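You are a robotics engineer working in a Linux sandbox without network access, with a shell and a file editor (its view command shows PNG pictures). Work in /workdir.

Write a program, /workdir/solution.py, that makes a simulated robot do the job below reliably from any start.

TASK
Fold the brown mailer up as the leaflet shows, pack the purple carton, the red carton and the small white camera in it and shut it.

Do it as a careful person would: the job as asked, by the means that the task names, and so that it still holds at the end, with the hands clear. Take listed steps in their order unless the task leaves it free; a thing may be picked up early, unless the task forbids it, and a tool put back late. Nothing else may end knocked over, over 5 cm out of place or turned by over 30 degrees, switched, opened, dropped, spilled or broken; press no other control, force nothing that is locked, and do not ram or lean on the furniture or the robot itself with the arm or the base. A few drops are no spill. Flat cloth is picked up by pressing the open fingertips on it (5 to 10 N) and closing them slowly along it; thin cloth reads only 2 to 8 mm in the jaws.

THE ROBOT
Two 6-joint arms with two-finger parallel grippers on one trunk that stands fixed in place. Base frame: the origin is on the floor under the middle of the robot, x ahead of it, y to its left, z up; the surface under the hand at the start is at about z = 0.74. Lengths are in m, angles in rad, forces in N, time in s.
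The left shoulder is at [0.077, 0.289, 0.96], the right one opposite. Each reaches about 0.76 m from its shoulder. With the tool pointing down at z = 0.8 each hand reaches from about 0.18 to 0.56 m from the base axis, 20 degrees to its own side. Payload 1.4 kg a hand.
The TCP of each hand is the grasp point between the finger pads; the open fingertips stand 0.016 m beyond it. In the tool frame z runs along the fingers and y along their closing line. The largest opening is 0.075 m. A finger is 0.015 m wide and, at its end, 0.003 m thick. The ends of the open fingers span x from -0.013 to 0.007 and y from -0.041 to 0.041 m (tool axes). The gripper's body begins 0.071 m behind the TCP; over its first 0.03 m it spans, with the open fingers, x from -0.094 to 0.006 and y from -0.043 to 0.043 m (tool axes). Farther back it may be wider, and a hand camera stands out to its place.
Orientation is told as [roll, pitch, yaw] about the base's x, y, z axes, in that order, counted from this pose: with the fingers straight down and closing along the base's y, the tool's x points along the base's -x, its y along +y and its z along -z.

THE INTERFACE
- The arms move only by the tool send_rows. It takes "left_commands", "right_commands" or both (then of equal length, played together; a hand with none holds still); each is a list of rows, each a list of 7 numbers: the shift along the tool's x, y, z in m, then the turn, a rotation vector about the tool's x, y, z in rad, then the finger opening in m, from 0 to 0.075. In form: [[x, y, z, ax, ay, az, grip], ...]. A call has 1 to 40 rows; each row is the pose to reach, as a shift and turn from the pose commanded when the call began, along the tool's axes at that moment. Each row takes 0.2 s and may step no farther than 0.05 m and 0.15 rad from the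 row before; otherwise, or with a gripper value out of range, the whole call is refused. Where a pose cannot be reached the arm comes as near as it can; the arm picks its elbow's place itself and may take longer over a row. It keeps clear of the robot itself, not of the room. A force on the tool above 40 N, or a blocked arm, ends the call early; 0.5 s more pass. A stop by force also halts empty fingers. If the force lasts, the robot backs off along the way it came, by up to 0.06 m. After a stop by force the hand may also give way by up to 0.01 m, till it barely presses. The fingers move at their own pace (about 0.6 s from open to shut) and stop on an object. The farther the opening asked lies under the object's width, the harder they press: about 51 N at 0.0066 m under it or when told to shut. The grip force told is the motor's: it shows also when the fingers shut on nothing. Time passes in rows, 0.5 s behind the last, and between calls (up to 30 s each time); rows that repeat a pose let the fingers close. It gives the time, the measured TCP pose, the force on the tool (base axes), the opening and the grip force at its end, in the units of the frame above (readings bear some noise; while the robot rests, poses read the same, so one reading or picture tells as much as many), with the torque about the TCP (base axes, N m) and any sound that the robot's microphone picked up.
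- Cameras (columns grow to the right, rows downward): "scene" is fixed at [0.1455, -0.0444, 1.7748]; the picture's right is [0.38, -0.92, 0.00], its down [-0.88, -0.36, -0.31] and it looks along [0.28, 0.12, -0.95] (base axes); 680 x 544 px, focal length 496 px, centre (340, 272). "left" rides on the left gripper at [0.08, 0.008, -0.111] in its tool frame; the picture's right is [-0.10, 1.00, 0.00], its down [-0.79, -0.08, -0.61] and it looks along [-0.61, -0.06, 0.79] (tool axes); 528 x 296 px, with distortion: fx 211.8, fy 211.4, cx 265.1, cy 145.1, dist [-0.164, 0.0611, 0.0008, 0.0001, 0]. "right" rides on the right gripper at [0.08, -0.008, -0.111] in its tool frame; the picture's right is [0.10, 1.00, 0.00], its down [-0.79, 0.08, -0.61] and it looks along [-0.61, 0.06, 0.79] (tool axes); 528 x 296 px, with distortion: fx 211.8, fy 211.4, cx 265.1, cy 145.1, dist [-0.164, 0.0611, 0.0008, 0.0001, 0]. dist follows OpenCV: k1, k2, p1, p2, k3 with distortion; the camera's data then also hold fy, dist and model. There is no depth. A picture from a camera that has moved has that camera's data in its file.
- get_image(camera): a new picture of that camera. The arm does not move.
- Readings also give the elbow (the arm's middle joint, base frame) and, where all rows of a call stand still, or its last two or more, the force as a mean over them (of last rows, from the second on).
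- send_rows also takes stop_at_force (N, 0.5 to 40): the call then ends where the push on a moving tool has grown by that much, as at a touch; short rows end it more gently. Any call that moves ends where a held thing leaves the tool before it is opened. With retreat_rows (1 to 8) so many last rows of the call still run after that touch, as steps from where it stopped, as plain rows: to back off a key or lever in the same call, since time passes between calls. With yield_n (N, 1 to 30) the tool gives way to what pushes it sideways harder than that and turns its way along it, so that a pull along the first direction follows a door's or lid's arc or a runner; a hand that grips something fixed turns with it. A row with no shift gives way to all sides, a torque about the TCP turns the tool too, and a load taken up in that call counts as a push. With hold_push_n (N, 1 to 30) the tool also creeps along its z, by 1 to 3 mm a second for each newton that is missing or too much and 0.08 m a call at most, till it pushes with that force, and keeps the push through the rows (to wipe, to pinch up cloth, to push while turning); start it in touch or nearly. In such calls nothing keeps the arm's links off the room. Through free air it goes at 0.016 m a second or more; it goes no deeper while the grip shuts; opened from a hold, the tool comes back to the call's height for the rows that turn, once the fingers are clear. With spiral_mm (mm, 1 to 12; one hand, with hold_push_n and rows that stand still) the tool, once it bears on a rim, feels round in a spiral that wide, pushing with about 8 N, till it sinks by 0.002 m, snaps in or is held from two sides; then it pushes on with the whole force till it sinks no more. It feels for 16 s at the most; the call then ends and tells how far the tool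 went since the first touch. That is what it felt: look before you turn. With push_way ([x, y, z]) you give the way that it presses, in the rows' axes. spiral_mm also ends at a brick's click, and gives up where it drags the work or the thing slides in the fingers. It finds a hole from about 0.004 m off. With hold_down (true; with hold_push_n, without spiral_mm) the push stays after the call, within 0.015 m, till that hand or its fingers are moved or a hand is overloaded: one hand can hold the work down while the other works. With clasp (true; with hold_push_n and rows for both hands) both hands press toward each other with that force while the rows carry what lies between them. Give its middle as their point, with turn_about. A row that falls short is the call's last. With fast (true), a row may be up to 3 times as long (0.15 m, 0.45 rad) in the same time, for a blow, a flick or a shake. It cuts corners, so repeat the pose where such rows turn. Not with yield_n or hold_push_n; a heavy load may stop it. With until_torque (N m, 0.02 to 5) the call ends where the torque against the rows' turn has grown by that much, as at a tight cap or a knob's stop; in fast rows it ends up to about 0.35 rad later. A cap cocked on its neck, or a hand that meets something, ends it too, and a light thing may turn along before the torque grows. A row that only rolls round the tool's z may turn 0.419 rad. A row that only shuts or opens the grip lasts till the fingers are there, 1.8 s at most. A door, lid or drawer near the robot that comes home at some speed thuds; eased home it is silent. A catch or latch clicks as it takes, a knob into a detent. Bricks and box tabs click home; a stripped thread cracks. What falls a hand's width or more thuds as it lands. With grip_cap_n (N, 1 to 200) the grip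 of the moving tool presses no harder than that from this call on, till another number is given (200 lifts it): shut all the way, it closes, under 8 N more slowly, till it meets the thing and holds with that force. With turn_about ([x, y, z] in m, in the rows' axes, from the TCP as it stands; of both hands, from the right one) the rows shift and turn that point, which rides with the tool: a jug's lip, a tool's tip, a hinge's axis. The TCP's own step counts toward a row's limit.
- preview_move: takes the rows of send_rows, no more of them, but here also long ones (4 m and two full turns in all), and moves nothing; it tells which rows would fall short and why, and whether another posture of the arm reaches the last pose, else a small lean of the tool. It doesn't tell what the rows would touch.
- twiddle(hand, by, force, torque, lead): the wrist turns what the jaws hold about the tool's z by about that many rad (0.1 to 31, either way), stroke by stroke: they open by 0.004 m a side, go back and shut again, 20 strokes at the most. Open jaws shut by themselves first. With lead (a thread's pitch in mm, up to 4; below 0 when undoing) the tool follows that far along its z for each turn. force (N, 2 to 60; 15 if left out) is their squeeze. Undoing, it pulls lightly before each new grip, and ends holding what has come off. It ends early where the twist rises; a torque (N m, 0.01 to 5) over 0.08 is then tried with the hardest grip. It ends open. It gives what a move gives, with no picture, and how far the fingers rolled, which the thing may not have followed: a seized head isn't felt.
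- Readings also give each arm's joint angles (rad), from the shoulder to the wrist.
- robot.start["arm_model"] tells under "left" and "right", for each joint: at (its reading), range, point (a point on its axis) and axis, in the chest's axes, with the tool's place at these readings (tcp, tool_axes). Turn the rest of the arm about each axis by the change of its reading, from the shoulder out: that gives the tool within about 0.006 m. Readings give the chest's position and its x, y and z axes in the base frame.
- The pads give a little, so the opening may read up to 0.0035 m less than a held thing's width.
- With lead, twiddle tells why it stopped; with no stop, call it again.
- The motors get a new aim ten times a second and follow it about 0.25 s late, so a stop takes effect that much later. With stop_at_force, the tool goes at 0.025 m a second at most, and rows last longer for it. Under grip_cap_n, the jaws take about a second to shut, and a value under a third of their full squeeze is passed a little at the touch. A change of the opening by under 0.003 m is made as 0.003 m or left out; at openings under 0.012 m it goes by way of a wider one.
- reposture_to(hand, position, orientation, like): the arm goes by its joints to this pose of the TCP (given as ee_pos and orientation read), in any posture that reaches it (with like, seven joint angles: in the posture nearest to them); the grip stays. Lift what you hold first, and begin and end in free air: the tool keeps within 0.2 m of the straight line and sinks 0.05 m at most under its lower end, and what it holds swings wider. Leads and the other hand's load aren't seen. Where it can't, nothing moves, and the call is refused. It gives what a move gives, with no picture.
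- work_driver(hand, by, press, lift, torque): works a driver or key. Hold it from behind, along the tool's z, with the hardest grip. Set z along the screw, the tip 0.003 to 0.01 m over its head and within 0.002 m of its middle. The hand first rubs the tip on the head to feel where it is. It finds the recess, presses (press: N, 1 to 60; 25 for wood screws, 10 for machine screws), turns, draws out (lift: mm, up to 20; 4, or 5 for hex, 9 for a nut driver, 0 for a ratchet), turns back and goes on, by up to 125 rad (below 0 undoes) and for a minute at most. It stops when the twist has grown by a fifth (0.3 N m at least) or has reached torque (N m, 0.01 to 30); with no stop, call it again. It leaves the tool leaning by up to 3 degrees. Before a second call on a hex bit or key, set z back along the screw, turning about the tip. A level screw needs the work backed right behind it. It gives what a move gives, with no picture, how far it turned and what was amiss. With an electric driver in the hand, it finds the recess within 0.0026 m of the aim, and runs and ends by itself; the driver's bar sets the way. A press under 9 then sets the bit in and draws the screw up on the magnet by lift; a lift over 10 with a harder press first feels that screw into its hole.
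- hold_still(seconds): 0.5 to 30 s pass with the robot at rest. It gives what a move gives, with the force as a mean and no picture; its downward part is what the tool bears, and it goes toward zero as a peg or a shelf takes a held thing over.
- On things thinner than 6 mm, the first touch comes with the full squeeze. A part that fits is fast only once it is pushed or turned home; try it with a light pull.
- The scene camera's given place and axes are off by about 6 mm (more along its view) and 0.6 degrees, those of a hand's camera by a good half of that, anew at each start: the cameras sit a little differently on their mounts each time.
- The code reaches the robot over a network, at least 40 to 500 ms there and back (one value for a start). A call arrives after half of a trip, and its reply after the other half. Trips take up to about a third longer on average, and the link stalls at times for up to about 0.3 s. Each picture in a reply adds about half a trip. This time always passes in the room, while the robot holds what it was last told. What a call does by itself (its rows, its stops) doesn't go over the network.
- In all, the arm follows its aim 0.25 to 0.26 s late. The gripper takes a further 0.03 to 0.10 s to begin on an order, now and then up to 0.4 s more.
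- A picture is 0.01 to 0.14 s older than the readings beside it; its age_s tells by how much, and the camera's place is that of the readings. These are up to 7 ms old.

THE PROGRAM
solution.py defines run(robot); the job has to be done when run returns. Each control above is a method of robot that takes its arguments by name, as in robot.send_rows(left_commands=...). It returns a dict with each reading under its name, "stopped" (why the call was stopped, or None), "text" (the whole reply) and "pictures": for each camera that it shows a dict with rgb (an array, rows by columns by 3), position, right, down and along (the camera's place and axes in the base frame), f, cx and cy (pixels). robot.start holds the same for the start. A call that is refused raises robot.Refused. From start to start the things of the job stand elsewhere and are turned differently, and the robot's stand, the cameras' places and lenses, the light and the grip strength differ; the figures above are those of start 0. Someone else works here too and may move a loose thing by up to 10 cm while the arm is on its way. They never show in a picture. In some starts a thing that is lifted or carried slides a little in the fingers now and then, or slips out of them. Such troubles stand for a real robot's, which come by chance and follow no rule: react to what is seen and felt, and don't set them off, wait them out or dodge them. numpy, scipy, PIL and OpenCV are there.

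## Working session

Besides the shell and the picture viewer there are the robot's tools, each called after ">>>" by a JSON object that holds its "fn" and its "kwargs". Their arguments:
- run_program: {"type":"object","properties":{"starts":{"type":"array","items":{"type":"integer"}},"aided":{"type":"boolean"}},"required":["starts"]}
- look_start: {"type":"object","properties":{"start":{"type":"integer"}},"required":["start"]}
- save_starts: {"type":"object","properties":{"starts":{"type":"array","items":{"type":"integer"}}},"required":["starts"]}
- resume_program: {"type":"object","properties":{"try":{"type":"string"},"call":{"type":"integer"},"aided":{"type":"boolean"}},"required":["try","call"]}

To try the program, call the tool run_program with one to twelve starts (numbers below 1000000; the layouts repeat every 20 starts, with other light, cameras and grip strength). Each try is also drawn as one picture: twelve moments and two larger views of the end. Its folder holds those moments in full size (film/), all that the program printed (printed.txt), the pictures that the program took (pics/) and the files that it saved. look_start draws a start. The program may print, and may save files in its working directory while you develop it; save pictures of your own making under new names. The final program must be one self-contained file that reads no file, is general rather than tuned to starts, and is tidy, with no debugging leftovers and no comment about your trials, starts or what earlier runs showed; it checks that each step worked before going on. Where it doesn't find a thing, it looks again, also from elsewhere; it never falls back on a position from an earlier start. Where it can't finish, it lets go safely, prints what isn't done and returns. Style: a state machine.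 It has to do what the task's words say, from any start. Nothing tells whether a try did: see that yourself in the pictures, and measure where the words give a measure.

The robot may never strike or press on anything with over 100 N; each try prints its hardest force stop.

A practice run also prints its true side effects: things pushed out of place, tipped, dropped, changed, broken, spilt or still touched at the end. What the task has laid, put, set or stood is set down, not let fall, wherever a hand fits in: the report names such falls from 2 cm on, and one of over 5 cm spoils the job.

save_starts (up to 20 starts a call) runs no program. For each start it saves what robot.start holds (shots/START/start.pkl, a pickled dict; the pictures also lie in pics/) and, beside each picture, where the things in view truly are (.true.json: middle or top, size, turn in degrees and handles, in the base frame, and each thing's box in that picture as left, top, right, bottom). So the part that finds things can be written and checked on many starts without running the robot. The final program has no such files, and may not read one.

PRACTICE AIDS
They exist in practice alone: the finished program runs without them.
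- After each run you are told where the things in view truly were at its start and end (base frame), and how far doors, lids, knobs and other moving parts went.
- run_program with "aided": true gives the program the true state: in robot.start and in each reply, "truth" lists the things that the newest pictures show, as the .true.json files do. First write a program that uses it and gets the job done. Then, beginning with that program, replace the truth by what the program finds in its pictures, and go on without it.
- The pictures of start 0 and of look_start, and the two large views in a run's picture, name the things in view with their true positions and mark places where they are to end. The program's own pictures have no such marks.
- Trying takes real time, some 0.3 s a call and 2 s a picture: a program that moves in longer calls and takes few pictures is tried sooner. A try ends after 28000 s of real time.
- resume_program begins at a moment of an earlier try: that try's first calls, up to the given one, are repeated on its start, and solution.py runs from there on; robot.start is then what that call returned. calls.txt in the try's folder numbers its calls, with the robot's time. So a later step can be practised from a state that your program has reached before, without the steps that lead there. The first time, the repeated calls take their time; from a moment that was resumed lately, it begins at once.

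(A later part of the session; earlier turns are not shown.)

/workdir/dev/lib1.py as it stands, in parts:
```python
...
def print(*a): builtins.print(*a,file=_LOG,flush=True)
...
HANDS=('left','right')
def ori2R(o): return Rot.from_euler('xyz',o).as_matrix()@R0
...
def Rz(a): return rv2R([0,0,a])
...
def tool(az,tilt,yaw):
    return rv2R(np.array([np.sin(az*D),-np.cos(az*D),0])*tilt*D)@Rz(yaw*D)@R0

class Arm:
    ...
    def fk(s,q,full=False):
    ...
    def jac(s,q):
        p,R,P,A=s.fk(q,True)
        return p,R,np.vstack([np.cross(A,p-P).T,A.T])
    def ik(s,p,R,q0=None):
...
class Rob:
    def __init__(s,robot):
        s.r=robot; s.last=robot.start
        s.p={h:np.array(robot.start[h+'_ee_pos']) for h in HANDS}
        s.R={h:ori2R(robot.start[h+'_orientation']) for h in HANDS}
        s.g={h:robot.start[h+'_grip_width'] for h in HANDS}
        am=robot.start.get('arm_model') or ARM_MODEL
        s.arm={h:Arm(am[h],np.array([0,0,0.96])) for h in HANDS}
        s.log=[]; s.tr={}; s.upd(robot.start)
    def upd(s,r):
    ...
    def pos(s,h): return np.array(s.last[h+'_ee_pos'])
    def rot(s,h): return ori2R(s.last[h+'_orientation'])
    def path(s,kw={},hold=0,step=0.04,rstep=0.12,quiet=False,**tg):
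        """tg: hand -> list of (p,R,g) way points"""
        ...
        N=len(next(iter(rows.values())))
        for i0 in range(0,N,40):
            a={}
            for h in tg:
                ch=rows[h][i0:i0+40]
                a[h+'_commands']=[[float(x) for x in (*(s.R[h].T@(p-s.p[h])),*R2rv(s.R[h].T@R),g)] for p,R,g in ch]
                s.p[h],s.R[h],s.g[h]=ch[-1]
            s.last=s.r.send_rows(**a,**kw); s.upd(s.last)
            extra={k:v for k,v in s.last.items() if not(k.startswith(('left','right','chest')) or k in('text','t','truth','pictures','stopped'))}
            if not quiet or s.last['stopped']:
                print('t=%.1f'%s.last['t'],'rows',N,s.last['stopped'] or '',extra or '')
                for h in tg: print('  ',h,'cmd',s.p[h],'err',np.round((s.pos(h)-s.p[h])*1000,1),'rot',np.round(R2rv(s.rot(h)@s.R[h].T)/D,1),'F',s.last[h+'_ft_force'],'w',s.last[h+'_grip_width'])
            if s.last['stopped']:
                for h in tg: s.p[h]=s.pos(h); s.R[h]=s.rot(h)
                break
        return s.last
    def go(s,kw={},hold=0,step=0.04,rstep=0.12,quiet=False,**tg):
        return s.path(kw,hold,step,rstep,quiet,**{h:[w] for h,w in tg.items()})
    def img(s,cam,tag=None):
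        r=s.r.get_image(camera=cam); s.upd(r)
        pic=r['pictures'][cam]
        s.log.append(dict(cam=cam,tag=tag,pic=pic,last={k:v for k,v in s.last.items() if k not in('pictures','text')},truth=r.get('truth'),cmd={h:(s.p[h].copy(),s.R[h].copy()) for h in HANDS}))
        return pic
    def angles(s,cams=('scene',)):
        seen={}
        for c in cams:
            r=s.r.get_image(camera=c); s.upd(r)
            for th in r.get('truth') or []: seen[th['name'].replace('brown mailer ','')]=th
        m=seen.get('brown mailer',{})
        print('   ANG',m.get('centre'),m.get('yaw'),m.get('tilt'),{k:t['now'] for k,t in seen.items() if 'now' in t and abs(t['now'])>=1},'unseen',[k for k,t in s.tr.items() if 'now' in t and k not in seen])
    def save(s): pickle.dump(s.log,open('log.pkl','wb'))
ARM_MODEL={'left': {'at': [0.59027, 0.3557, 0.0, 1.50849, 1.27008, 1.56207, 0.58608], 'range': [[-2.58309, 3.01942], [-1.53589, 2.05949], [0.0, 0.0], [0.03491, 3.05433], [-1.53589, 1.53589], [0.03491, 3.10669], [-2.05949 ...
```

```bash
cd /workdir; cut -c1-200 $(ls -d runs/* | tail -1)/out.txt | grep -v "^t=.*rows [0-9]* *$"
```

```text
   left cmd [0.4051 0.0041 0.8145] err [2.5 2.1 4.8] rot [ 0.1 -0.3  0.8] F [1.4, 0.7, 0.1] w 0.0
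   left cmd [0.4051 0.0041 0.7695] err [4.  0.5 7.9] rot [-0.3 -0.7  0.7] F [0.6, -0.6, 1.0] w 0.0
   left cmd [0.4051 0.0041 0.7595] err [3.9 1.1 7.2] rot [-0.  -0.6  0.6] F [-0.5, 0.0, 1.3] w 0.0
   left cmd [0.4051 0.0041 0.7545] err [ 4.2 -0.   7.2] rot [-0.1 -0.6  0.6] F [0.1, -1.0, 1.2] w 0.0
   left cmd [0.4051 0.0041 0.7495] err [ 4.6 -0.2 10.9] rot [-0.1 -0.7  0.5] F [-0.4, -0.2, 5.0] w 0.0
   left cmd [0.4051 0.0041 0.7445] err [ 4.5 -0.6 15.5] rot [-0.1 -0.7  0.5] F [-0.2, 0.7, 5.3] w 0.0
   left cmd [0.4051 0.0041 0.7395] err [ 4.4 -0.7 20.1] rot [-0.3 -0.8  0.6] F [-1.5, 2.1, 10.0] w 0.0
   left cmd [0.4051 0.0041 0.7345] err [ 4.6 -0.5 24.8] rot [-0.3 -0.8  0.6] F [-2.3, 3.5, 12.1] w 0.0
   right cmd [ 0.3594 -0.2147  0.8131] err [1.9 1.8 5.2] rot [-0.6 -0.3 -0.2] F [0.9, 0.1, 0.9] w 0.0
   right cmd [ 0.3594 -0.2147  0.7681] err [3.4 1.5 4.3] rot [-0.5 -0.5 -0.3] F [-0.9, 0.8, 1.3] w 0.0
   right cmd [ 0.3594 -0.2147  0.7581] err [2.4 1.1 3.1] rot [-0.5 -0.1 -0.3] F [0.1, -0.6, 1.1] w 0.0
   right cmd [ 0.3594 -0.2147  0.7531] err [3.  1.  3.2] rot [-0.6 -0.3 -0.3] F [-0.1, 0.5, 1.5] w 0.0
   right cmd [ 0.3594 -0.2147  0.7481] err [3.  0.8 7. ] rot [ 0.1 -0.2 -0.3] F [-1.1, -0.7, 5.5] w 0.0
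   right cmd [ 0.3594 -0.2147  0.7431] err [ 2.6  1.5 11.8] rot [ 1.3 -0.2 -0.2] F [-3.5, -5.0, 10.0] w 0.0
   right cmd [ 0.3594 -0.2147  0.7481] err [2.7 1.5 6.9] rot [ 1.3 -0.2 -0.2] F [-1.6, -2.2, 6.6] w 0.0
   right cmd [ 0.3619 -0.205   0.7481] err [ 0.  -6.9  6.9] rot [ 1.2  0.5 -1.2] F [-4.1, -9.1, 13.1] w 0.0
   ANG [0.314, -0.01, 0.742] -104.0 0 {} unseen ['left front ear', 'left inner wall', 'front wall', 'right front ear', 'tuck flap']
   right cmd [ 0.3643 -0.1953  0.7481] err [ -2.4 -15.5   6.9] rot [-0.2  1.1 -2. ] F [-6.5, -12.1, 15.5] w 0.0
   ANG [0.314, -0.01, 0.742] -104.0 0 {} unseen ['left front ear', 'left inner wall', 'front wall', 'right front ear', 'tuck flap']
   right cmd [ 0.3667 -0.1856  0.7481] err [ -4.8 -23.9   7.2] rot [-1.7  1.5 -2.7] F [-9.8, -17.7, 23.6] w 0.0
   ANG [0.314, -0.01, 0.742] -104.0 0 {} unseen ['left front ear', 'left inner wall', 'front wall', 'right front ear', 'tuck flap']
   right cmd [ 0.3691 -0.1759  0.7481] err [ -7.3 -32.6   7. ] rot [-3.5  2.2 -3.4] F [-12.1, -20.8, 28.0] w 0.0
   ANG [0.314, -0.01, 0.742] -104.0 0 {} unseen ['left front ear', 'left inner wall', 'front wall', 'right front ear', 'tuck flap']
   right cmd [ 0.3693 -0.1753  0.7601] err [ -7.1 -32.6  -4.2] rot [-5.4  2.3 -3.2] F [-5.9, -15.4, 15.2] w 0.0
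   ANG [0.314, -0.01, 0.742] -104.0 0 {} unseen ['left front ear', 'left inner wall', 'front wall', 'right front ear', 'tuck flap']
   right cmd [ 0.3697 -0.1736  0.7668] err [-4.3 -3.  -2.3] rot [-1.1  0.6 -0.1] F [-0.4, 0.1, -0.9] w 0.0
   ANG [0.314, -0.01, 0.742] -104.0 0 {} unseen ['left front ear', 'left inner wall', 'front wall', 'right front ear', 'tuck flap']
   right cmd [ 0.3704 -0.1707  0.7731] err [-4.7 -4.1 -6.6] rot [-0.8  0.7 -0.3] F [-0.2, 0.5, -1.5] w 0.0
   ANG [0.314, -0.01, 0.742] -104.0 0 {} unseen ['left front ear', 'left inner wall', 'front wall', 'right front ear', 'tuck flap']
   right cmd [ 0.372  -0.1645  0.7814] err [-3.9 -3.3 -5.5] rot [-0.3  0.5 -0.1] F [-0.5, -0.3, -1.0] w 0.0
   ANG [0.314, -0.01, 0.742] -104.0 0 {} unseen ['left front ear', 'left inner wall', 'front wall', 'right front ear', 'tuck flap']
   right cmd [ 0.3594 -0.2147  0.7831] err [ 1.4  1.4 -1.2] rot [-0.5  0.  -0.1] F [2.2, 0.4, -1.1] w 0.0
   ANG [0.314, -0.01, 0.742] -104.0 0 {} unseen ['left front ear', 'left inner wall', 'front wall', 'right front ear', 'tuck flap']
```

```bash
cd /workdir; ls runs/004_start7/pics | grep png | tr '\n' ' '; cat > dev/mont.py <<'E'
import sys,cv2,glob,numpy as np,os
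# usage: mont.py run scale cols [crop x0,y0,x1,y1 | -] names...
run=sys.argv[1]
d=sorted(glob.glob('/workdir/runs/*'))[-1] if run=='last' else glob.glob('/workdir/runs/%s*'%run)[0]
sc=float(sys.argv[2]); cols=int(sys.argv[3]); crop=None if sys.argv[4]=='-' else list(map(int,sys.argv[4].split(',')))
fs=[]
for n in sys.argv[5:]:
    if ':' in n:
        cam,sl=n.split(':',1); al=sorted(glob.glob(d+'/pics/*_%s.png'%cam)) if cam!='film' else sorted(glob.glob(d+'/film/*.png'))
        if ',' in sl or ':' not in sl: fs+=[al[int(i)] for i in sl.split(',') if i]
        else: fs+=al[slice(*[int(x) if x else None for x in sl.split(':')])]
    else: fs+=sorted(glob.glob(d+'/pics/%s*.png'%n))
ims=[]
for f in fs:
    im=cv2.imread(f)
    if crop and im.shape[0]>400: im=im[crop[1]:crop[3],crop[0]:crop[2]]
    im=(255*(im/255.)**0.8).astype(np.uint8)
    ims.append((f,im))
W=int(ims[0][1].shape[1]*sc); out=[]
for f,im in ims:
    im=cv2.resize(im,(W,int(im.shape[0]*W/im.shape[1])),interpolation=cv2.INTER_CUBIC if W>im.shape[1] else cv2.INTER_AREA)
    cv2.putText(im,os.path.basename(f)[:-4],(4,14),0,0.45,(0,255,255),1); out.append(im)
rows=[]
for i in range(0,len(out),cols):
    r=out[i:i+cols]; H=max(x.shape[0] for x in r)
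    r=[np.pad(x,((0,H-x.shape[0]),(0,0),(0,0))) for x in r]+[np.zeros((H,W,3),np.uint8)]*(cols-len(r))
    rows.append(np.hstack(r))
cv2.imwrite('/workdir/tmp/a.png',np.vstack(rows))
E
python3 dev/mont.py last 1.0 2 - scene:4,6 right:1,2
```

```text
000_left.png 000_right.png 000_scene.png 018_right.png 021_scene.png 023_scene.png 025_scene.png 027_scene.png 028_right.png 030_scene.png 031_right.png 033_scene.png 034_right.png 036_scene.png 037_right.png 039_scene.png 040_right.png 042_scene.png 043_right.png 
```

View /workdir/tmp/a.png

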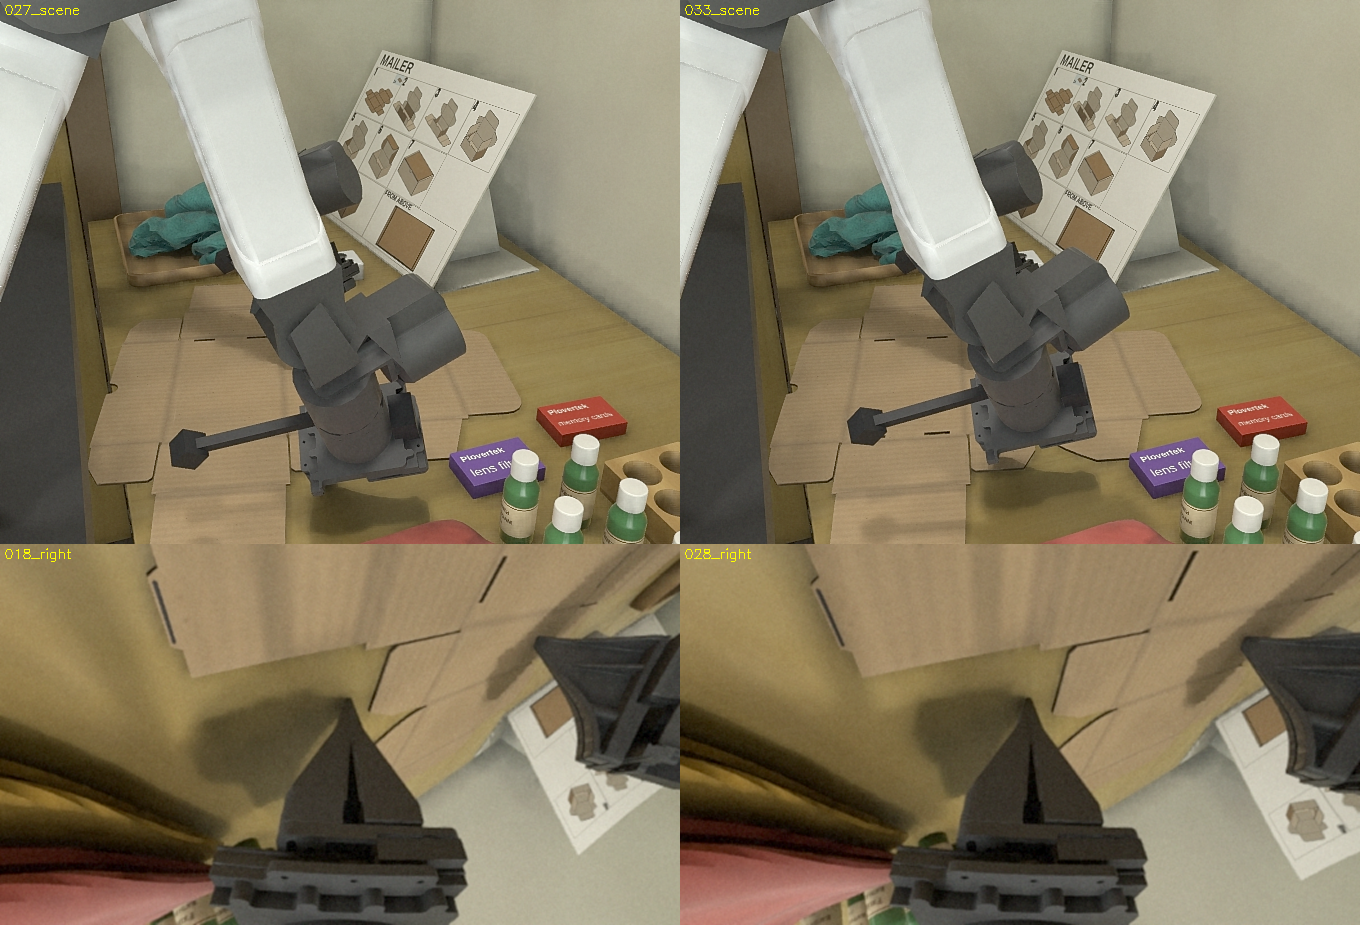

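```bash
cd /workdir; python3 - <<'E'
s=open('/workdir/dev/lib1.py').read()
s=s.replace("""            extra={k""","""            s.calls.append(dict(cmd={h:(s.p[h].copy(),s.R[h].copy()) for h in HANDS},hands=list(tg),kw=kw,last={k:v for k,v in s.last.items() if k not in('pictures','truth')}))
            extra={k""")
s=s.replace("s.log=[];","s.log=[]; s.calls=[];")
s=s.replace("def save(s): pickle.dump(s.log,open('log.pkl','wb'))","def save(s): pickle.dump(s.log,open('log.pkl','wb')); pickle.dump(s.calls,open('calls.pkl','wb'))")
s=s.replace(",'unseen',[k for k,t in s.tr.items() if 'now' in t and k not in seen])",")")
s=s.replace("if abs(t['now'])>=1","").replace("{k:t['now'] for k,t in seen.items() if 'now' in t and abs(t['now'])>=1}","{k:t['now'] for k,t in seen.items() if 'now' in t and (abs(t['now'])>=1 or k in s.watch)}")
s=s.replace("s.log=[];","s.watch=[]; s.log=[];")
s=s.replace("""                print('t=%.1f'%s.last['t'],'rows',N,s.last['stopped'] or '',extra or '')
                for h in tg: print('  ',h,""","""                if s.last['stopped'] or extra: print('   **',s.last['stopped'] or '',extra or '')
                for h in tg: print('%.0f'%s.last['t'],h[0],""")
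open('/workdir/dev/lib1.py','w').write(s)
E
cat > dev/e3.py <<'E'
def run(robot):
    b=Rob(robot); b.watch=['right back ear']
    m=b.tr['brown mailer']; c=np.array(m['centre']); c[2]=0.74; yaw=(m['yaw']+90)*D; M=Rz(yaw)
    def W(u,v,z): return c+M@np.array([u,v,z])/1000
    def tip(u,v,z,R,g=0.0,off=(0,0,0.016)): return (W(u,v,z)-R@np.array(off),R,g)
    RL=M@tool(-45,25,-45)
    b.go(left=tip(90,50,60,RL),quiet=True)
    b.go(left=tip(90,50,-18,RL),step=0.01)
    RR=M@tool(90,12,0)
    b.go(right=tip(97,-172,60,RR),quiet=True)
    b.go(right=tip(97,-172,-4,RR),step=0.01)
    b.img('right')
    down=[float(x) for x in RR.T@[0,0,-1]]
    def rel(du,dv,dz): return (b.p['right']+M@np.array([du,dv,dz])/1000,RR,0.0)
    for k in range(4):
        b.go(right=rel(0,8,0),step=0.001,kw=dict(hold_push_n=2,push_way=down))
        print('     pos',M.T@(b.pos('right')+b.rot('right')@[0,0,.016]-c)*1000)
        b.img('right')
    for k in range(8):
        b.go(right=rel(0,0.5,3),step=0.001)
        print('     pos',M.T@(b.pos('right')+b.rot('right')@[0,0,.016]-c)*1000)
        b.angles(('right',))
    for a,r in ((45,40),(90,35),(130,35)):
        b.go(right=tip(97,-100-r*np.cos(a*D),r*np.sin(a*D),RR),step=0.005)
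        b.angles(('right',))
        b.go(right=tip(97,-160,20,RR),step=0.01,quiet=True)
        b.angles(('right','scene'))
    b.save()
E
cat dev/lib1.py dev/e3.py > solution.py
```

```text
(no output)
```

>>> {"fn": "run_program", "kwargs": {"starts": [7], "aided": true}}

```text
start 7: the program ran to its end; ended at 44 s after 44 calls; force stops 0; side effects: mailer back is still touched; picture: runs/005_start7/film.png
truly, at the start (base frame, m): brown mailer middle [0.314, -0.009, 0.741], turned -104.0 degrees; purple carton middle [0.52, -0.245, 0.748], turned -90.0 degrees; brown mailer inside top [0.318, -0.01, 0.743], turned -104.0 degrees; red carton middle [0.638, -0.212, 0.748], turned -94.0 degrees; small white camera middle [0.527, 0.215, 0.754], turned -93.0 degrees; brown mailer left outer wall middle [0.348, 0.125, 0.741], turned to 0.0 degrees (shut 90.0, open 0.0); brown mailer left front ear middle [0.252, 0.138, 0.741], turned to -0.0 degrees (shut 90.0, open 0.0); brown mailer left wall top middle [0.357, 0.163, 0.741], turned to 0.0 degrees (shut 90.0, open 0.0); brown mailer left inner wall middle [0.366, 0.2, 0.741], turned to 0.0 degrees (shut 90.0, open 0.0); brown mailer right outer wall middle [0.28, -0.144, 0.741], turned to 0.0 degrees (shut 90.0, open 0.0); brown mailer right wall top middle [0.271, -0.182, 0.741], turned to 0.0 degrees (shut 90.0, open 0.0); brown mailer left back ear middle [0.438, 0.091, 0.741], turned to 0.0 degrees (shut 90.0, open 0.0); brown mailer front wall middle [0.22, 0.014, 0.741], turned to 0.0 degrees (shut 90.0, open 0.0); brown mailer right inner wall middle [0.261, -0.219, 0.741], turned to 0.0 degrees (shut 90.0, open 0.0); brown mailer right back ear middle [0.376, -0.156, 0.741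], turned to 0.0 degrees (shut 90.0, open 0.0); brown mailer right front ear middle [0.19, -0.11, 0.741], turned to -0.0 degrees (shut 90.0, open 0.0)
truly, at the end (base frame, m): brown mailer middle [0.315, -0.01, 0.742], turned -104.0 degrees; purple carton middle [0.52, -0.245, 0.748], turned -90.0 degrees; brown mailer inside top [0.319, -0.011, 0.743], turned -104.0 degrees; red carton middle [0.638, -0.212, 0.748], turned -94.0 degrees; small white camera middle [0.527, 0.215, 0.754], turned -93.0 degrees; brown mailer right back ear middle [0.376, -0.157, 0.742], turned to 0.2 degrees (shut 90.0, open 0.0); brown mailer back wall middle [0.409, -0.034, 0.741], turned to -0.0 degrees (shut 90.0, open 0.0); brown mailer left back ear middle [0.439, 0.09, 0.742], turned to 0.0 degrees (shut 90.0, open 0.0); brown mailer right wall top middle [0.271, -0.183, 0.742], turned to 0.0 degrees (shut 90.0, open 0.0); brown mailer right outer wall middle [0.281, -0.145, 0.742], turned to -0.0 degrees (shut 90.0, open 0.0); brown mailer right lid wing middle [0.473, -0.173, 0.742], turned to 0.0 degrees (shut 90.0, open 0.0); brown mailer right inner wall middle [0.262, -0.22, 0.742], turned to -0.0 degrees (shut 90.0, open 0.0); brown mailer left outer wall middle [0.349, 0.125, 0.742], turned to 0.0 degrees (shut 90.0, open 0.0); brown mailer left lid wing middle [0.531, 0.057, 0.742], turned to 0.0 degrees (shut 90.0, open 0.0); brown mailer lid middle [0.502, -0.058, 0.741], turned to 0.0 degrees (shut 90.0, open 0.0); brown mailer left wall top middle [0.359, 0.162, 0.742], turned to -0.0 degrees (shut 90.0, open 0.0)
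truly, parts that move: brown mailer left outer wall turns from 90 (shut) to 0 (open) degrees: 0 at the start, 0 to 0 on the way, 0 at the end; brown mailer left front ear turns from 90 (shut) to 0 (open) degrees: -0 at the start, -0 to -0 on the way, 0 at the end; brown mailer left wall top turns from 90 (shut) to 0 (open) degrees: 0 at the start, 0 to 0 on the way, -0 at the end; brown mailer left inner wall turns from 90 (shut) to 0 (open) degrees: 0 at the start, 0 to 0 on the way, -0 at the end; brown mailer right outer wall turns from 90 (shut) to 0 (open) degrees: 0 at the start, 0 to 0 on the way, -0 at the end; brown mailer right wall top turns from 90 (shut) to 0 (open) degrees: 0 at the start, 0 to 0 on the way, 0 at the end; brown mailer left back ear turns from 90 (shut) to 0 (open) degrees: 0 at the start, 0 to 0 on the way, 0 at the end; brown mailer front wall turns from 90 (shut) to 0 (open) degrees: 0 at the start, 0 to 0 on the way, 0 at the end
```

```bash
cd /workdir; cut -c1-260 $(ls -d runs/* | tail -1)/out.txt
```

```text
5 l cmd [0.4099 0.0235 0.7365] err [ 4.9 -0.9 22.4] rot [-0.3 -0.7  0.6] F [-3.8, 3.2, 10.4] w 0.0
8 r cmd [ 0.3657 -0.2026  0.7517] err [2.8 0.9 5.9] rot [-0.4 -0.7 -0.2] F [-0.1, 0.9, 0.9] w 0.0
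11 r cmd [ 0.3676 -0.1948  0.7517] err [ 0.6 -4.9  4.6] rot [-0.5 -0.7  0. ] F [-0.5, -1.6, 4.3] w 0.0
     pos [  98.9428 -168.6817    0.6333]
13 r cmd [ 0.3696 -0.1871  0.7517] err [ -1.4 -11.7   4.7] rot [-1.9 -0.1 -0.1] F [-2.1, -4.2, 5.3] w 0.0
     pos [  98.669  -168.2172    0.6536]
15 r cmd [ 0.3715 -0.1793  0.7517] err [-4.1 -9.9  4.7] rot [-1.3  0.4 -0.1] F [-2.7, -3.5, 4.9] w 0.0
     pos [  95.3973 -158.9855    0.673 ]
17 r cmd [ 0.3734 -0.1715  0.7517] err [ -6.  -16.9   5. ] rot [-2.9  0.8 -0.1] F [-3.1, -6.0, 4.9] w 0.0
     pos [  95.2029 -158.6507    0.8968]
19 r cmd [ 0.3736 -0.1711  0.7547] err [ -6.2 -17.2   2.2] rot [-3.2  0.8 -0.2] F [-1.6, -5.1, 2.6] w 0.0
     pos [  95.1992 -158.6328    1.0845]
   ANG [0.315, -0.01, 0.742] -104.0 0 {'right back ear': -0.0}
20 r cmd [ 0.3737 -0.1706  0.7577] err [ -6.2 -17.7  -0.7] rot [-3.2  0.8 -0.2] F [-1.8, -5.0, 0.6] w 0.0
     pos [  95.2963 -158.6086    1.1845]
   ANG [0.315, -0.01, 0.742] -104.0 0 {'right back ear': 0.0}
22 r cmd [ 0.3738 -0.1701  0.7607] err [ -6.1 -18.3  -3.3] rot [-3.6  0.9 -0.1] F [-1.9, -4.5, 0.6] w 0.0
     pos [  95.5095 -158.768     1.5679]
   ANG [0.315, -0.01, 0.742] -104.0 0 {'right back ear': 0.6}
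23 r cmd [ 0.3739 -0.1696  0.7637] err [ -6.3 -18.5  -5.3] rot [-3.8  1.1 -0.3] F [-1.1, -4.3, -0.5] w 0.0
     pos [  95.3148 -158.5801    2.5566]
   ANG [0.315, -0.01, 0.742] -104.0 0 {'right back ear': 1.4}
25 r cmd [ 0.374  -0.1691  0.7667] err [ -7.6 -18.6  -7.9] rot [-3.9  1.4 -0.3] F [-0.6, -4.2, -2.0] w 0.0
     pos [  93.9765 -158.5135    2.9525]
   ANG [0.315, -0.01, 0.742] -104.0 0 {'right back ear': 1.5}
26 r cmd [ 0.3742 -0.1686  0.7697] err [ -8.4 -18.9  -9.2] rot [-4.   1.5 -0.2] F [0.0, -3.8, -0.6] w 0.0
     pos [  93.3118 -158.4963    4.6484]
   ANG [0.315, -0.01, 0.742] -104.0 0 {'right back ear': 3.1}
28 r cmd [ 0.3743 -0.1681  0.7727] err [ -8.9 -18.9  -9.4] rot [-4.   1.8 -0.2] F [-1.1, -3.6, -1.6] w 0.0
     pos [  92.737  -158.1395    7.4448]
   ANG [0.315, -0.01, 0.742] -104.0 0 {'right back ear': 5.7}
29 r cmd [ 0.3744 -0.1677  0.7757] err [-7.  -4.8 -4.1] rot [-1.1  1.2  0.2] F [0.6, -0.2, -0.2] w 0.0
     pos [  91.1066 -142.7824   15.875 ]
   ANG [0.315, -0.01, 0.742] -104.0 0 {'right back ear': 0.2}
30 r cmd [ 0.3763 -0.1602  0.7839] err [-4.3 -5.6 -4.3] rot [-1.   0.7 -0.1] F [-0.1, -0.9, -1.6] w 0.0
   ANG [0.315, -0.01, 0.742] -104.0 0 {'right back ear': 0.2}
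   ANG [0.315, -0.01, 0.742] -104.0 0 {'right back ear': 0.2}
35 r cmd [ 0.3831 -0.1327  0.7907] err [ 0.4 -1.9  4.2] rot [ 0.3 -0.5 -0. ] F [-2.6, -1.8, -0.1] w 0.0
   ANG [0.315, -0.01, 0.742] -104.0 0 {'right back ear': 0.2}
   ANG [0.315, -0.01, 0.742] -104.0 0 {'right back ear': 0.2}
42 r cmd [ 0.3886 -0.1109  0.7825] err [-0.6 -1.7  3.3] rot [ 0.3 -0.5  0. ] F [-1.4, -0.6, 1.2] w 0.0
   ANG [0.315, -0.01, 0.742] -104.0 0 {'right back ear': 0.2}
   ANG [0.315, -0.01, 0.742] -104.0 0 {'right back ear': 0.2}
```

```bash
cd /workdir
cat > dev/e3.py <<'E'
def run(robot):
    b=Rob(robot); b.watch=['right back ear']
    m=b.tr['brown mailer']; c=np.array(m['centre']); c[2]=0.74; yaw=(m['yaw']+90)*D; M=Rz(yaw)
    def W(u,v,z): return c+M@np.array([u,v,z])/1000
    def tip(u,v,z,R,g=0.0,off=(0,0,0.016)): return (W(u,v,z)-R@np.array(off),R,g)
    RL=M@tool(-45,25,-45)
    b.go(left=tip(90,70,60,RL),quiet=True)
    b.go(left=tip(90,70,-18,RL),step=0.01)
    def ang():
        b.angles(('right',)); return b.tr['right back ear']['now']
    for name,RR,g,off in [('closed0',M@tool(90,2,0),0,(0,0.003,0.016)),('pad',M@tool(90,6,0),0.06,(0,-0.03,0.016)),('side',M@tool(90,0,-80),0,(0.007,0,0.016)),('closed12',M@tool(90,12,0),0,(0,0.003,0.016))]:
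        print('====',name)
        def T(u,v,z): return tip(u,v,z,RR,g,off)
        def rel(du,dv,dz): return (b.p['right']+M@np.array([du,dv,dz])/1000,RR,g)
        def pos(): print('     pos',M.T@(b.pos('right')+b.rot('right')@off-c)*1000)
        b.go(right=T(95,-165,40),quiet=True,hold=2)
        b.go(right=T(95,-165,-7),step=0.01); pos()
        down=[float(x) for x in RR.T@[0,0,-1]]
        b.go(right=rel(0,26,0),step=0.002,kw=dict(hold_push_n=2,push_way=down)); pos()
        b.img('right')
        b.path(right=[rel(0,0,15),rel(0,2,22),rel(0,4,28)],step=0.008); pos()
        a=ang()
        b.path(right=[rel(0,4,6),rel(0,8,12)],step=0.008); pos()
        a=ang()
        b.go(right=T(95,-185,40),quiet=True)
        a=ang()
        if a>5: break
    if a>5:
        RR=M@tool(90,20,0); g=0; off=(0,0.003,0.016)
        for A in (30,45,60,75,90,105,120,140):
            b.go(right=T(95,-175,20),quiet=True)
            b.go(right=T(95,-170,0),quiet=True)
            b.path(right=[T(95,-100-40*np.cos(x*D),max(0,40*np.sin(x*D))) for x in range(0,A+1,5)],step=0.01)
            ang()
            b.path(right=[T(95,-100-45*np.cos(x*D),max(5,40*np.sin(x*D))) for x in range(A,0,-15)]+[T(95,-175,20)],step=0.01,quiet=True)
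            ang()
    b.save()
E
cat dev/lib1.py dev/e3.py > solution.py
```

```text
(no output)
```

>>> {"fn": "run_program", "kwargs": {"starts": [7], "aided": true}}

```text
start 7: the program ran to its end; ended at 103 s after 70 calls; force stops 0; side effects: mailer back is still touched; picture: runs/006_start7/film.png
truly, at the start (base frame, m): brown mailer middle [0.314, -0.009, 0.741], turned -104.0 degrees; purple carton middle [0.52, -0.245, 0.748], turned -90.0 degrees; brown mailer inside top [0.318, -0.01, 0.743], turned -104.0 degrees; red carton middle [0.638, -0.212, 0.748], turned -94.0 degrees; small white camera middle [0.527, 0.215, 0.754], turned -93.0 degrees; brown mailer left outer wall middle [0.348, 0.125, 0.741], turned to 0.0 degrees (shut 90.0, open 0.0); brown mailer left front ear middle [0.252, 0.138, 0.741], turned to -0.0 degrees (shut 90.0, open 0.0); brown mailer left wall top middle [0.357, 0.163, 0.741], turned to 0.0 degrees (shut 90.0, open 0.0); brown mailer left inner wall middle [0.366, 0.2, 0.741], turned to 0.0 degrees (shut 90.0, open 0.0); brown mailer right outer wall middle [0.28, -0.144, 0.741], turned to 0.0 degrees (shut 90.0, open 0.0); brown mailer right wall top middle [0.271, -0.182, 0.741], turned to 0.0 degrees (shut 90.0, open 0.0); brown mailer left back ear middle [0.438, 0.091, 0.741], turned to 0.0 degrees (shut 90.0, open 0.0); brown mailer front wall middle [0.22, 0.014, 0.741], turned to 0.0 degrees (shut 90.0, open 0.0); brown mailer right inner wall middle [0.261, -0.219, 0.741], turned to 0.0 degrees (shut 90.0, open 0.0); brown mailer right back ear middle [0.376, -0.156, 0.741], turned to 0.0 degrees (shut 90.0, open 0.0); brown mailer right front ear middle [0.19, -0.11, 0.741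], turned to -0.0 degrees (shut 90.0, open 0.0)
truly, at the end (base frame, m): brown mailer middle [0.316, -0.009, 0.742], turned -105.0 degrees; purple carton middle [0.52, -0.245, 0.748], turned -90.0 degrees; brown mailer inside top [0.319, -0.01, 0.743], turned -105.0 degrees; red carton middle [0.638, -0.212, 0.748], turned -94.0 degrees; small white camera middle [0.527, 0.215, 0.754], turned -93.0 degrees; brown mailer left back ear middle [0.441, 0.089, 0.742], turned to 0.0 degrees (shut 90.0, open 0.0); brown mailer right back ear middle [0.379, -0.139, 0.768], turned to 71.6 degrees (shut 90.0, open 0.0); brown mailer back wall middle [0.409, -0.034, 0.741], turned to -0.0 degrees (shut 90.0, open 0.0); brown mailer right wall top middle [0.269, -0.18, 0.742], turned to -0.0 degrees (shut 90.0, open 0.0); brown mailer left outer wall middle [0.352, 0.125, 0.742], turned to 0.0 degrees (shut 90.0, open 0.0); brown mailer right inner wall middle [0.259, -0.217, 0.742], turned to -0.0 degrees (shut 90.0, open 0.0); brown mailer right outer wall middle [0.279, -0.143, 0.742], turned to -0.0 degrees (shut 90.0, open 0.0); brown mailer left lid wing middle [0.533, 0.055, 0.742], turned to 0.0 degrees (shut 90.0, open 0.0); brown mailer right lid wing middle [0.47, -0.174, 0.742], turned to 0.0 degrees (shut 90.0, open 0.0); brown mailer left wall top middle [0.362, 0.163, 0.742], turned to -0.0 degrees (shut 90.0, open 0.0); brown mailer lid middle [0.501, -0.059, 0.741], turned to 0.0 degrees (shut 90.0, open 0.0)
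truly, parts that move: brown mailer left outer wall turns from 90 (shut) to 0 (open) degrees: 0 at the start, 0 to 0 on the way, 0 at the end; brown mailer left front ear turns from 90 (shut) to 0 (open) degrees: -0 at the start, -0 to -0 on the way, 0 at the end; brown mailer left wall top turns from 90 (shut) to 0 (open) degrees: 0 at the start, 0 to 0 on the way, -0 at the end; brown mailer left inner wall turns from 90 (shut) to 0 (open) degrees: 0 at the start, 0 to 0 on the way, -0 at the end; brown mailer right outer wall turns from 90 (shut) to 0 (open) degrees: 0 at the start, 0 to 0 on the way, -0 at the end; brown mailer right wall top turns from 90 (shut) to 0 (open) degrees: 0 at the start, 0 to 0 on the way, -0 at the end; brown mailer left back ear turns from 90 (shut) to 0 (open) degrees: 0 at the start, 0 to 0 on the way, 0 at the end; brown mailer front wall turns from 90 (shut) to 0 (open) degrees: 0 at the start, 0 to 0 on the way, -0 at the end
```

```bash
cd /workdir; cut -c1-200 $(ls -d runs/* | tail -1)/out.txt
```

```text
5 l cmd [0.4148 0.0429 0.7365] err [ 2.5 -2.4 22. ] rot [-0.2 -0.7  0.2] F [-3.6, 2.5, 10.3] w 0.0
==== closed0
8 r cmd [ 0.3654 -0.1955  0.7489] err [2.5 1.7 7.2] rot [-0.2 -0.5  0.3] F [0.8, 0.3, 6.2] w 0.0
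     pos [  97.1462 -162.744     0.2085]
12 r cmd [ 0.3717 -0.1703  0.7489] err [ -4.1 -15.8   7.4] rot [-2.9  0.8  0.2] F [-3.3, -4.9, 2.6] w 0.0
     pos [  94.811  -156.1449    0.2513]
13 r cmd [ 0.3727 -0.1664  0.7769] err [-7.9 -9.5 -4.6] rot [-1.8  1.6  0.2] F [-0.6, -1.4, -1.1] w 0.0
     pos [  89.3538 -146.6858   16.2969]
   ANG [0.314, -0.009, 0.742] -104.0 0 {'right back ear': 0.0}
14 r cmd [ 0.3746 -0.1587  0.7889] err [-5.  -4.9 -5.1] rot [-0.9  0.9  0.1] F [0.1, 0.3, -1.5] w 0.0
     pos [  91.1538 -133.3015   27.8512]
   ANG [0.314, -0.009, 0.742] -104.0 0 {'right back ear': 0.0}
   ANG [0.314, -0.009, 0.742] -104.0 0 {'right back ear': 0.0}
==== pad
18 r cmd [ 0.3731 -0.1648  0.752 ] err [ 2.9 -0.1  8. ] rot [-0.  -0.9 -0.2] F [0.4, -0.5, 0.7] w 0.06
     pos [  98.0775 -164.3714    0.862 ]
22 r cmd [ 0.3794 -0.1395  0.752 ] err [ -3.7 -16.7   6. ] rot [-2.9  0.3  0.1] F [-2.4, -5.5, 3.7] w 0.0602
     pos [  95.6405 -156.9934    0.4045]
23 r cmd [ 0.3803 -0.1356  0.78  ] err [ -6.3 -18.5  -8.7] rot [-3.7  1.   0. ] F [0.8, -4.5, -2.0] w 0.0602
     pos [  93.2966 -155.6622   14.2012]
   ANG [0.314, -0.008, 0.742] -105.0 0 {'right back ear': 13.2}
24 r cmd [ 0.3823 -0.1279  0.792 ] err [ -7.7 -22.3  -9. ] rot [-4.4  1.4  0. ] F [-1.6, -3.5, -0.5] w 0.0602
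     pos [  92.886  -151.9527   26.2849]
   ANG [0.314, -0.008, 0.742] -105.0 0 {'right back ear': 6.0}
   ANG [0.314, -0.008, 0.742] -105.0 0 {'right back ear': 6.0}
30 r cmd [ 0.3716 -0.1707  0.774 ] err [ -8.3 -16.7  -8.7] rot [-3.6  1.2 -0.6] F [0.0, -4.6, -0.8] w 0.0
   ANG [0.314, -0.008, 0.742] -105.0 0 {'right back ear': 13.8}
   ANG [0.314, -0.008, 0.742] -105.0 0 {'right back ear': 8.3}
36 r cmd [ 0.3731 -0.1645  0.7823] err [-10.  -18.3  -8.6] rot [-4.   1.8 -0.6] F [-1.3, -5.8, -1.0] w 0.0
   ANG [0.314, -0.008, 0.742] -105.0 0 {'right back ear': 25.4}
   ANG [0.314, -0.008, 0.742] -105.0 0 {'right back ear': 9.6}
44 r cmd [ 0.3751 -0.1565  0.7887] err [-10.2 -22.6  -7.9] rot [-4.7  1.8 -0.8] F [-2.0, -4.9, 0.7] w 0.0
   ANG [0.314, -0.008, 0.742] -105.0 0 {'right back ear': 34.4}
   ANG [0.314, -0.008, 0.742] -105.0 0 {'right back ear': 14.3}
53 r cmd [ 0.3775 -0.1471  0.7926] err [ -8.  -17.2  -3.9] rot [-3.6  1.5 -0.7] F [-0.9, -2.9, 0.8] w 0.0
   ANG [0.315, -0.008, 0.742] -105.0 0 {'right back ear': 57.7}
   ANG [0.315, -0.008, 0.742] -105.0 0 {'right back ear': 29.6}
62 r cmd [ 0.38   -0.1371  0.794 ] err [-4.7 -4.4 -2.7] rot [-0.8  0.7 -0.1] F [-2.9, -1.9, -0.3] w 0.0
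   ANG [0.315, -0.008, 0.742] -105.0 0 {'right back ear': 82.4}
   ANG [0.315, -0.008, 0.742] -105.0 0 {'right back ear': 40.8}
73 r cmd [ 0.3825 -0.127   0.7926] err [-6.7 -4.9  0.9] rot [-1.   0.7 -0.1] F [-1.9, -2.4, 1.0] w 0.0
   ANG [0.315, -0.008, 0.742] -105.0 0 {'right back ear': 97.3}
   ANG [0.315, -0.008, 0.742] -105.0 0 {'right back ear': 48.9}
85 r cmd [ 0.3848 -0.1177  0.7887] err [-6.1 -5.   2.8] rot [-0.7  0.7 -0.1] F [-2.4, -2.5, -0.3] w 0.0
   ANG [0.315, -0.009, 0.742] -105.0 0 {'right back ear': 112.7}
   ANG [0.315, -0.009, 0.742] -105.0 0 {'right back ear': 58.3}
98 r cmd [ 0.3874 -0.1073  0.7797] err [-4.1 -3.1  4.1] rot [-0.2  0.3 -0. ] F [-1.4, -2.8, 1.3] w 0.0
   ANG [0.315, -0.009, 0.742] -105.0 0 {'right back ear': 136.8}
   ANG [0.316, -0.009, 0.742] -105.0 0 {'right back ear': 71.6}
```

```bash
cd /workdir
cat > tmp/t.py <<'E'
import pickle,numpy as np,sys
sys.path.insert(0,'dev')
np.set_printoptions(precision=3,suppress=True,linewidth=200)
def ray(i,px):
    p=pickle.load(open(f'shots/{i}/start.pkl','rb'))['pictures']['scene']
    d=p['along']+p['right']*(px[0]-p['cx'])/p['f']+p['down']*(px[1]-p['cy'])/p['f']
    return p['position'],d/np.linalg.norm(d)
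def tri(*o):
    A=np.zeros((3,3));b=np.zeros(3)
    for i,px in o:
        c,d=ray(i,px); P=np.eye(3)-np.outer(d,d); A+=P; b+=P@c
    return np.linalg.solve(A,b)
def onz(i,px,z):
    c,d=ray(i,px); return c+d*(z-c[2])/d[2]
print('shelf front right top',tri((12,(338,392)),(13,(366,372)),(17,(381,422))))
print('shelf front right bot',tri((12,(338,436)),(13,(366,410)),(17,(380,449))))
print('shelf back right top',tri((12,(148,424)),(13,(204,400)),(17,(278,484))))
for z in (0.85,0.87): print(z,onz(0,(41,436),z),onz(0,(165,338),z),onz(0,(500,484),z))
print('table corners start0',onz(0,(56,303),.74),onz(0,(668,246),.74),onz(0,(350,130),.74))
print('table start1',onz(1,(128,451),.74),onz(1,(601,290),.74),onz(1,(502,81),.74),onz(1,(80,240),.74))
print('leaflet foot 16',onz(16,(160,171),.74),onz(16,(349,218),.74),onz(16,(366,150),.74))
print('leaflet foot 0',onz(0,(158,156),.74), 'foot 15',onz(15,(377,234),.74),onz(15,(443,192),.74))
print('leaflet top right (4,16 same stand)',tri((4,(359,61)),(16,(362,96)),(19,(0,0))) if 0 else '', tri((0,(349,79)),(12,(481,180)),(17,(397,154))), 'top left',tri((0,(145,21)),(12,(382,159)),(17,(307,107))))
print('foot right 0',tri((12,(423,304)),(17,(366,258))))
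from lib1 import *
import builtins
C=pickle.load(open('runs/006_start7/calls.pkl','rb'))
arm=Arm(ARM_MODEL['right'],np.array([0,0,0.96]))
for c in C[2:22]:
    L=c['last']; q=np.array(L['right_joint angles'])[J]
    p,R=arm.fk(q); 
    qc,_=arm.ik(*c['cmd']['right'],q); qm,_=arm.ik(np.array(L['right_ee_pos']),ori2R(L['right_orientation']),q)
    _,_,Jm=arm.jac(q); tau=Jm.T@np.r_[L['right_ft_force'],L['right_wrist_torque']]
    builtins.print((p-L['right_ee_pos'])*1000,'dq',(qm-qc),'tau',tau.round(2))
E
python3 tmp/t.py; rm -f out.txt
for g in osmesa egl; do MUJOCO_GL=$g python3 -c "
import mujoco
m=mujoco.MjModel.from_xml_string('<mujoco><worldbody><light/><geom size=\"1\"/></worldbody></mujoco>'); r=mujoco.Renderer(m,100,100); d=mujoco.MjData(m); mujoco.mj_forward(m,d); r.update_scene(d); print('$g',r.render().shape)" 2>&1 | tail -1; done
```

```text
shelf front right top [ 0.158 -0.433  0.852]
shelf front right bot [ 0.149 -0.448  0.799]
shelf back right top [-0.081 -0.436  0.855]
0.85 [-0.063  0.442  0.85 ] [0.175 0.324 0.85 ] [ 0.172 -0.331  0.85 ]
0.87 [-0.058  0.432  0.87 ] [0.175 0.316 0.87 ] [ 0.172 -0.325  0.87 ]
table corners start0 [0.156 0.62  0.74 ] [ 0.79  -0.569  0.74 ] [0.797 0.199 0.74 ]
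table start1 [0.186 0.704 0.74 ] [ 0.193 -0.497  0.74 ] [ 0.832 -0.502  0.74 ] [0.729 0.721 0.74 ]
leaflet foot 16 [0.581 0.637 0.74 ] [0.584 0.2   0.74 ] [0.758 0.209 0.74 ]
leaflet foot 0 [0.556 0.592 0.74 ] foot 15 [0.636 0.228 0.74 ] [0.816 0.221 0.74 ]
leaflet top right (4,16 same stand)  [0.744 0.183 0.995] top left [0.715 0.597 0.997]
foot right 0 [0.59  0.132 0.743]
[-0.2685  0.268  -0.3816] dq [ 0.0125 -0.011  -0.0139  0.0116  0.007   0.    ] tau [-0.14 -0.4  -0.16  0.1   0.03 -0.02]
[0.6345 0.0637 0.1374] dq [ 0.0064 -0.0177 -0.0094  0.0192  0.0064  0.001 ] tau [ 0.01 -2.   -1.21  0.06 -0.15  0.03]
[ 0.1086 -0.1293  0.123 ] dq [-0.0177 -0.0239  0.0049  0.0477  0.0433 -0.0213] tau [-1.13  0.12  1.49  1.19  0.59 -0.25]
[ 0.0698  0.0679 -0.0643] dq [-0.0078  0.0077  0.0136  0.0146  0.0212 -0.0116] tau [-0.32  0.5   0.54  0.17  0.24 -0.1 ]
[-0.1525  0.1023 -0.0382] dq [-0.0038  0.0082  0.013  -0.0006  0.0092 -0.0053] tau [ 0.1   0.45  0.18 -0.1   0.02 -0.01]
[ 0.4513  0.1049 -0.0948] dq [ 0.0062  0.0091 -0.0086  0.0121  0.0082  0.0077] tau [-0.23 -0.11 -0.79 -0.59  0.1   0.05]
[-0.0309  0.2852  0.1196] dq [-0.0012 -0.0168  0.0103  0.0039  0.0059  0.0022] tau [-0.03  0.23  0.58  0.36  0.11 -0.05]
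[0.5788 0.18   0.1125] dq [-0.0005 -0.0253  0.0011  0.0087  0.0056  0.0028] tau [-0.24 -0.22 -0.16  0.01  0.08  0.02]
[-0.3114  0.3821  0.3138] dq [-0.0178 -0.0279  0.0155  0.0362  0.0451 -0.0212] tau [-1.35 -0.5   0.95  0.96  0.58 -0.3 ]
[-0.1614  0.1021  0.0682] dq [-0.0157  0.0104  0.0211  0.0095  0.0541 -0.0183] tau [-1.47  0.75  0.59  0.07  0.83 -0.25]
[-0.4483 -0.3051 -0.5716] dq [-0.0196  0.0088  0.0246  0.0185  0.0623 -0.0224] tau [-0.83  0.69  1.19  0.68  0.57 -0.2 ]
[-0.421   0.4998  0.2975] dq [ 0.0128  0.0098 -0.0061  0.0049  0.0086  0.0161] tau [ 0.08 -0.13 -0.78 -0.55 -0.08  0.1 ]
[ 0.4879 -0.3385 -0.1122] dq [ 0.0075 -0.0096 -0.0035  0.0144  0.0071  0.0088] tau [-0.06  0.02 -0.09 -0.03  0.08  0.07]
[-0.1865 -0.0286 -0.2628] dq [-0.0011 -0.0224 -0.0014  0.0116  0.0053 -0.0022] tau [-0.17 -0.35  0.01  0.18  0.   -0.03]
[-0.2253  0.4627 -0.0686] dq [-0.0176  0.0036  0.0232  0.0093  0.0567 -0.0153] tau [-1.42  0.35  0.41  0.13  0.75 -0.18]
[-0.0537  0.3982 -0.1823] dq [ 0.0117  0.0004  0.0031 -0.0074  0.0088  0.0131] tau [ 0.12 -0.47 -1.06 -0.61 -0.14  0.11]
[-0.0119  0.0946 -0.3151] dq [ 0.0117  0.0004  0.0031 -0.0074  0.0088  0.0131] tau [-0.04 -0.17 -0.75 -0.47  0.02  0.04]
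[ 0.0042  0.1863 -0.1724] dq [ 0.0034 -0.023   0.0034  0.0044  0.0075  0.0022] tau [-0.09 -0.4  -0.12  0.09 -0.05  0.03]
[-0.1704 -0.2006 -0.2388] dq [-0.0187  0.0043  0.0198  0.0254  0.0603 -0.0173] tau [-1.62  0.69  1.08  0.49  0.91 -0.25]
[0.3548 0.1562 0.0984] dq [ 0.0103  0.0063 -0.0006 -0.0073  0.008   0.0118] tau [-0.16 -0.1  -0.83 -0.62  0.13  0.03]
AttributeError: 'NoneType' object has no attribute 'glGetError'
AttributeError: 'NoneType' object has no attribute 'eglQueryString'
```

```bash
cd /workdir
python3 - <<'E'
import cv2,numpy as np,glob
fs=[sorted(glob.glob(f'/workdir/runs/{r}/pics/*_{h}.png'))[i] for r,h,i in [('003_start16','left',1),('003_start16','left',3),('003_start16','right',1),('003_start8','left',2),('003_start8','right',3),('003_start8','right',5),('003_start9','left',2),('003_start9','right',1),('003_start9','right',4)]]
ims=[cv2.imread(f) for f in fs]
cv2.imwrite('/workdir/tmp/a.png',np.vstack([np.hstack(ims[i:i+3]) for i in (0,3,6)]))
E
```

```text
(no output)
```

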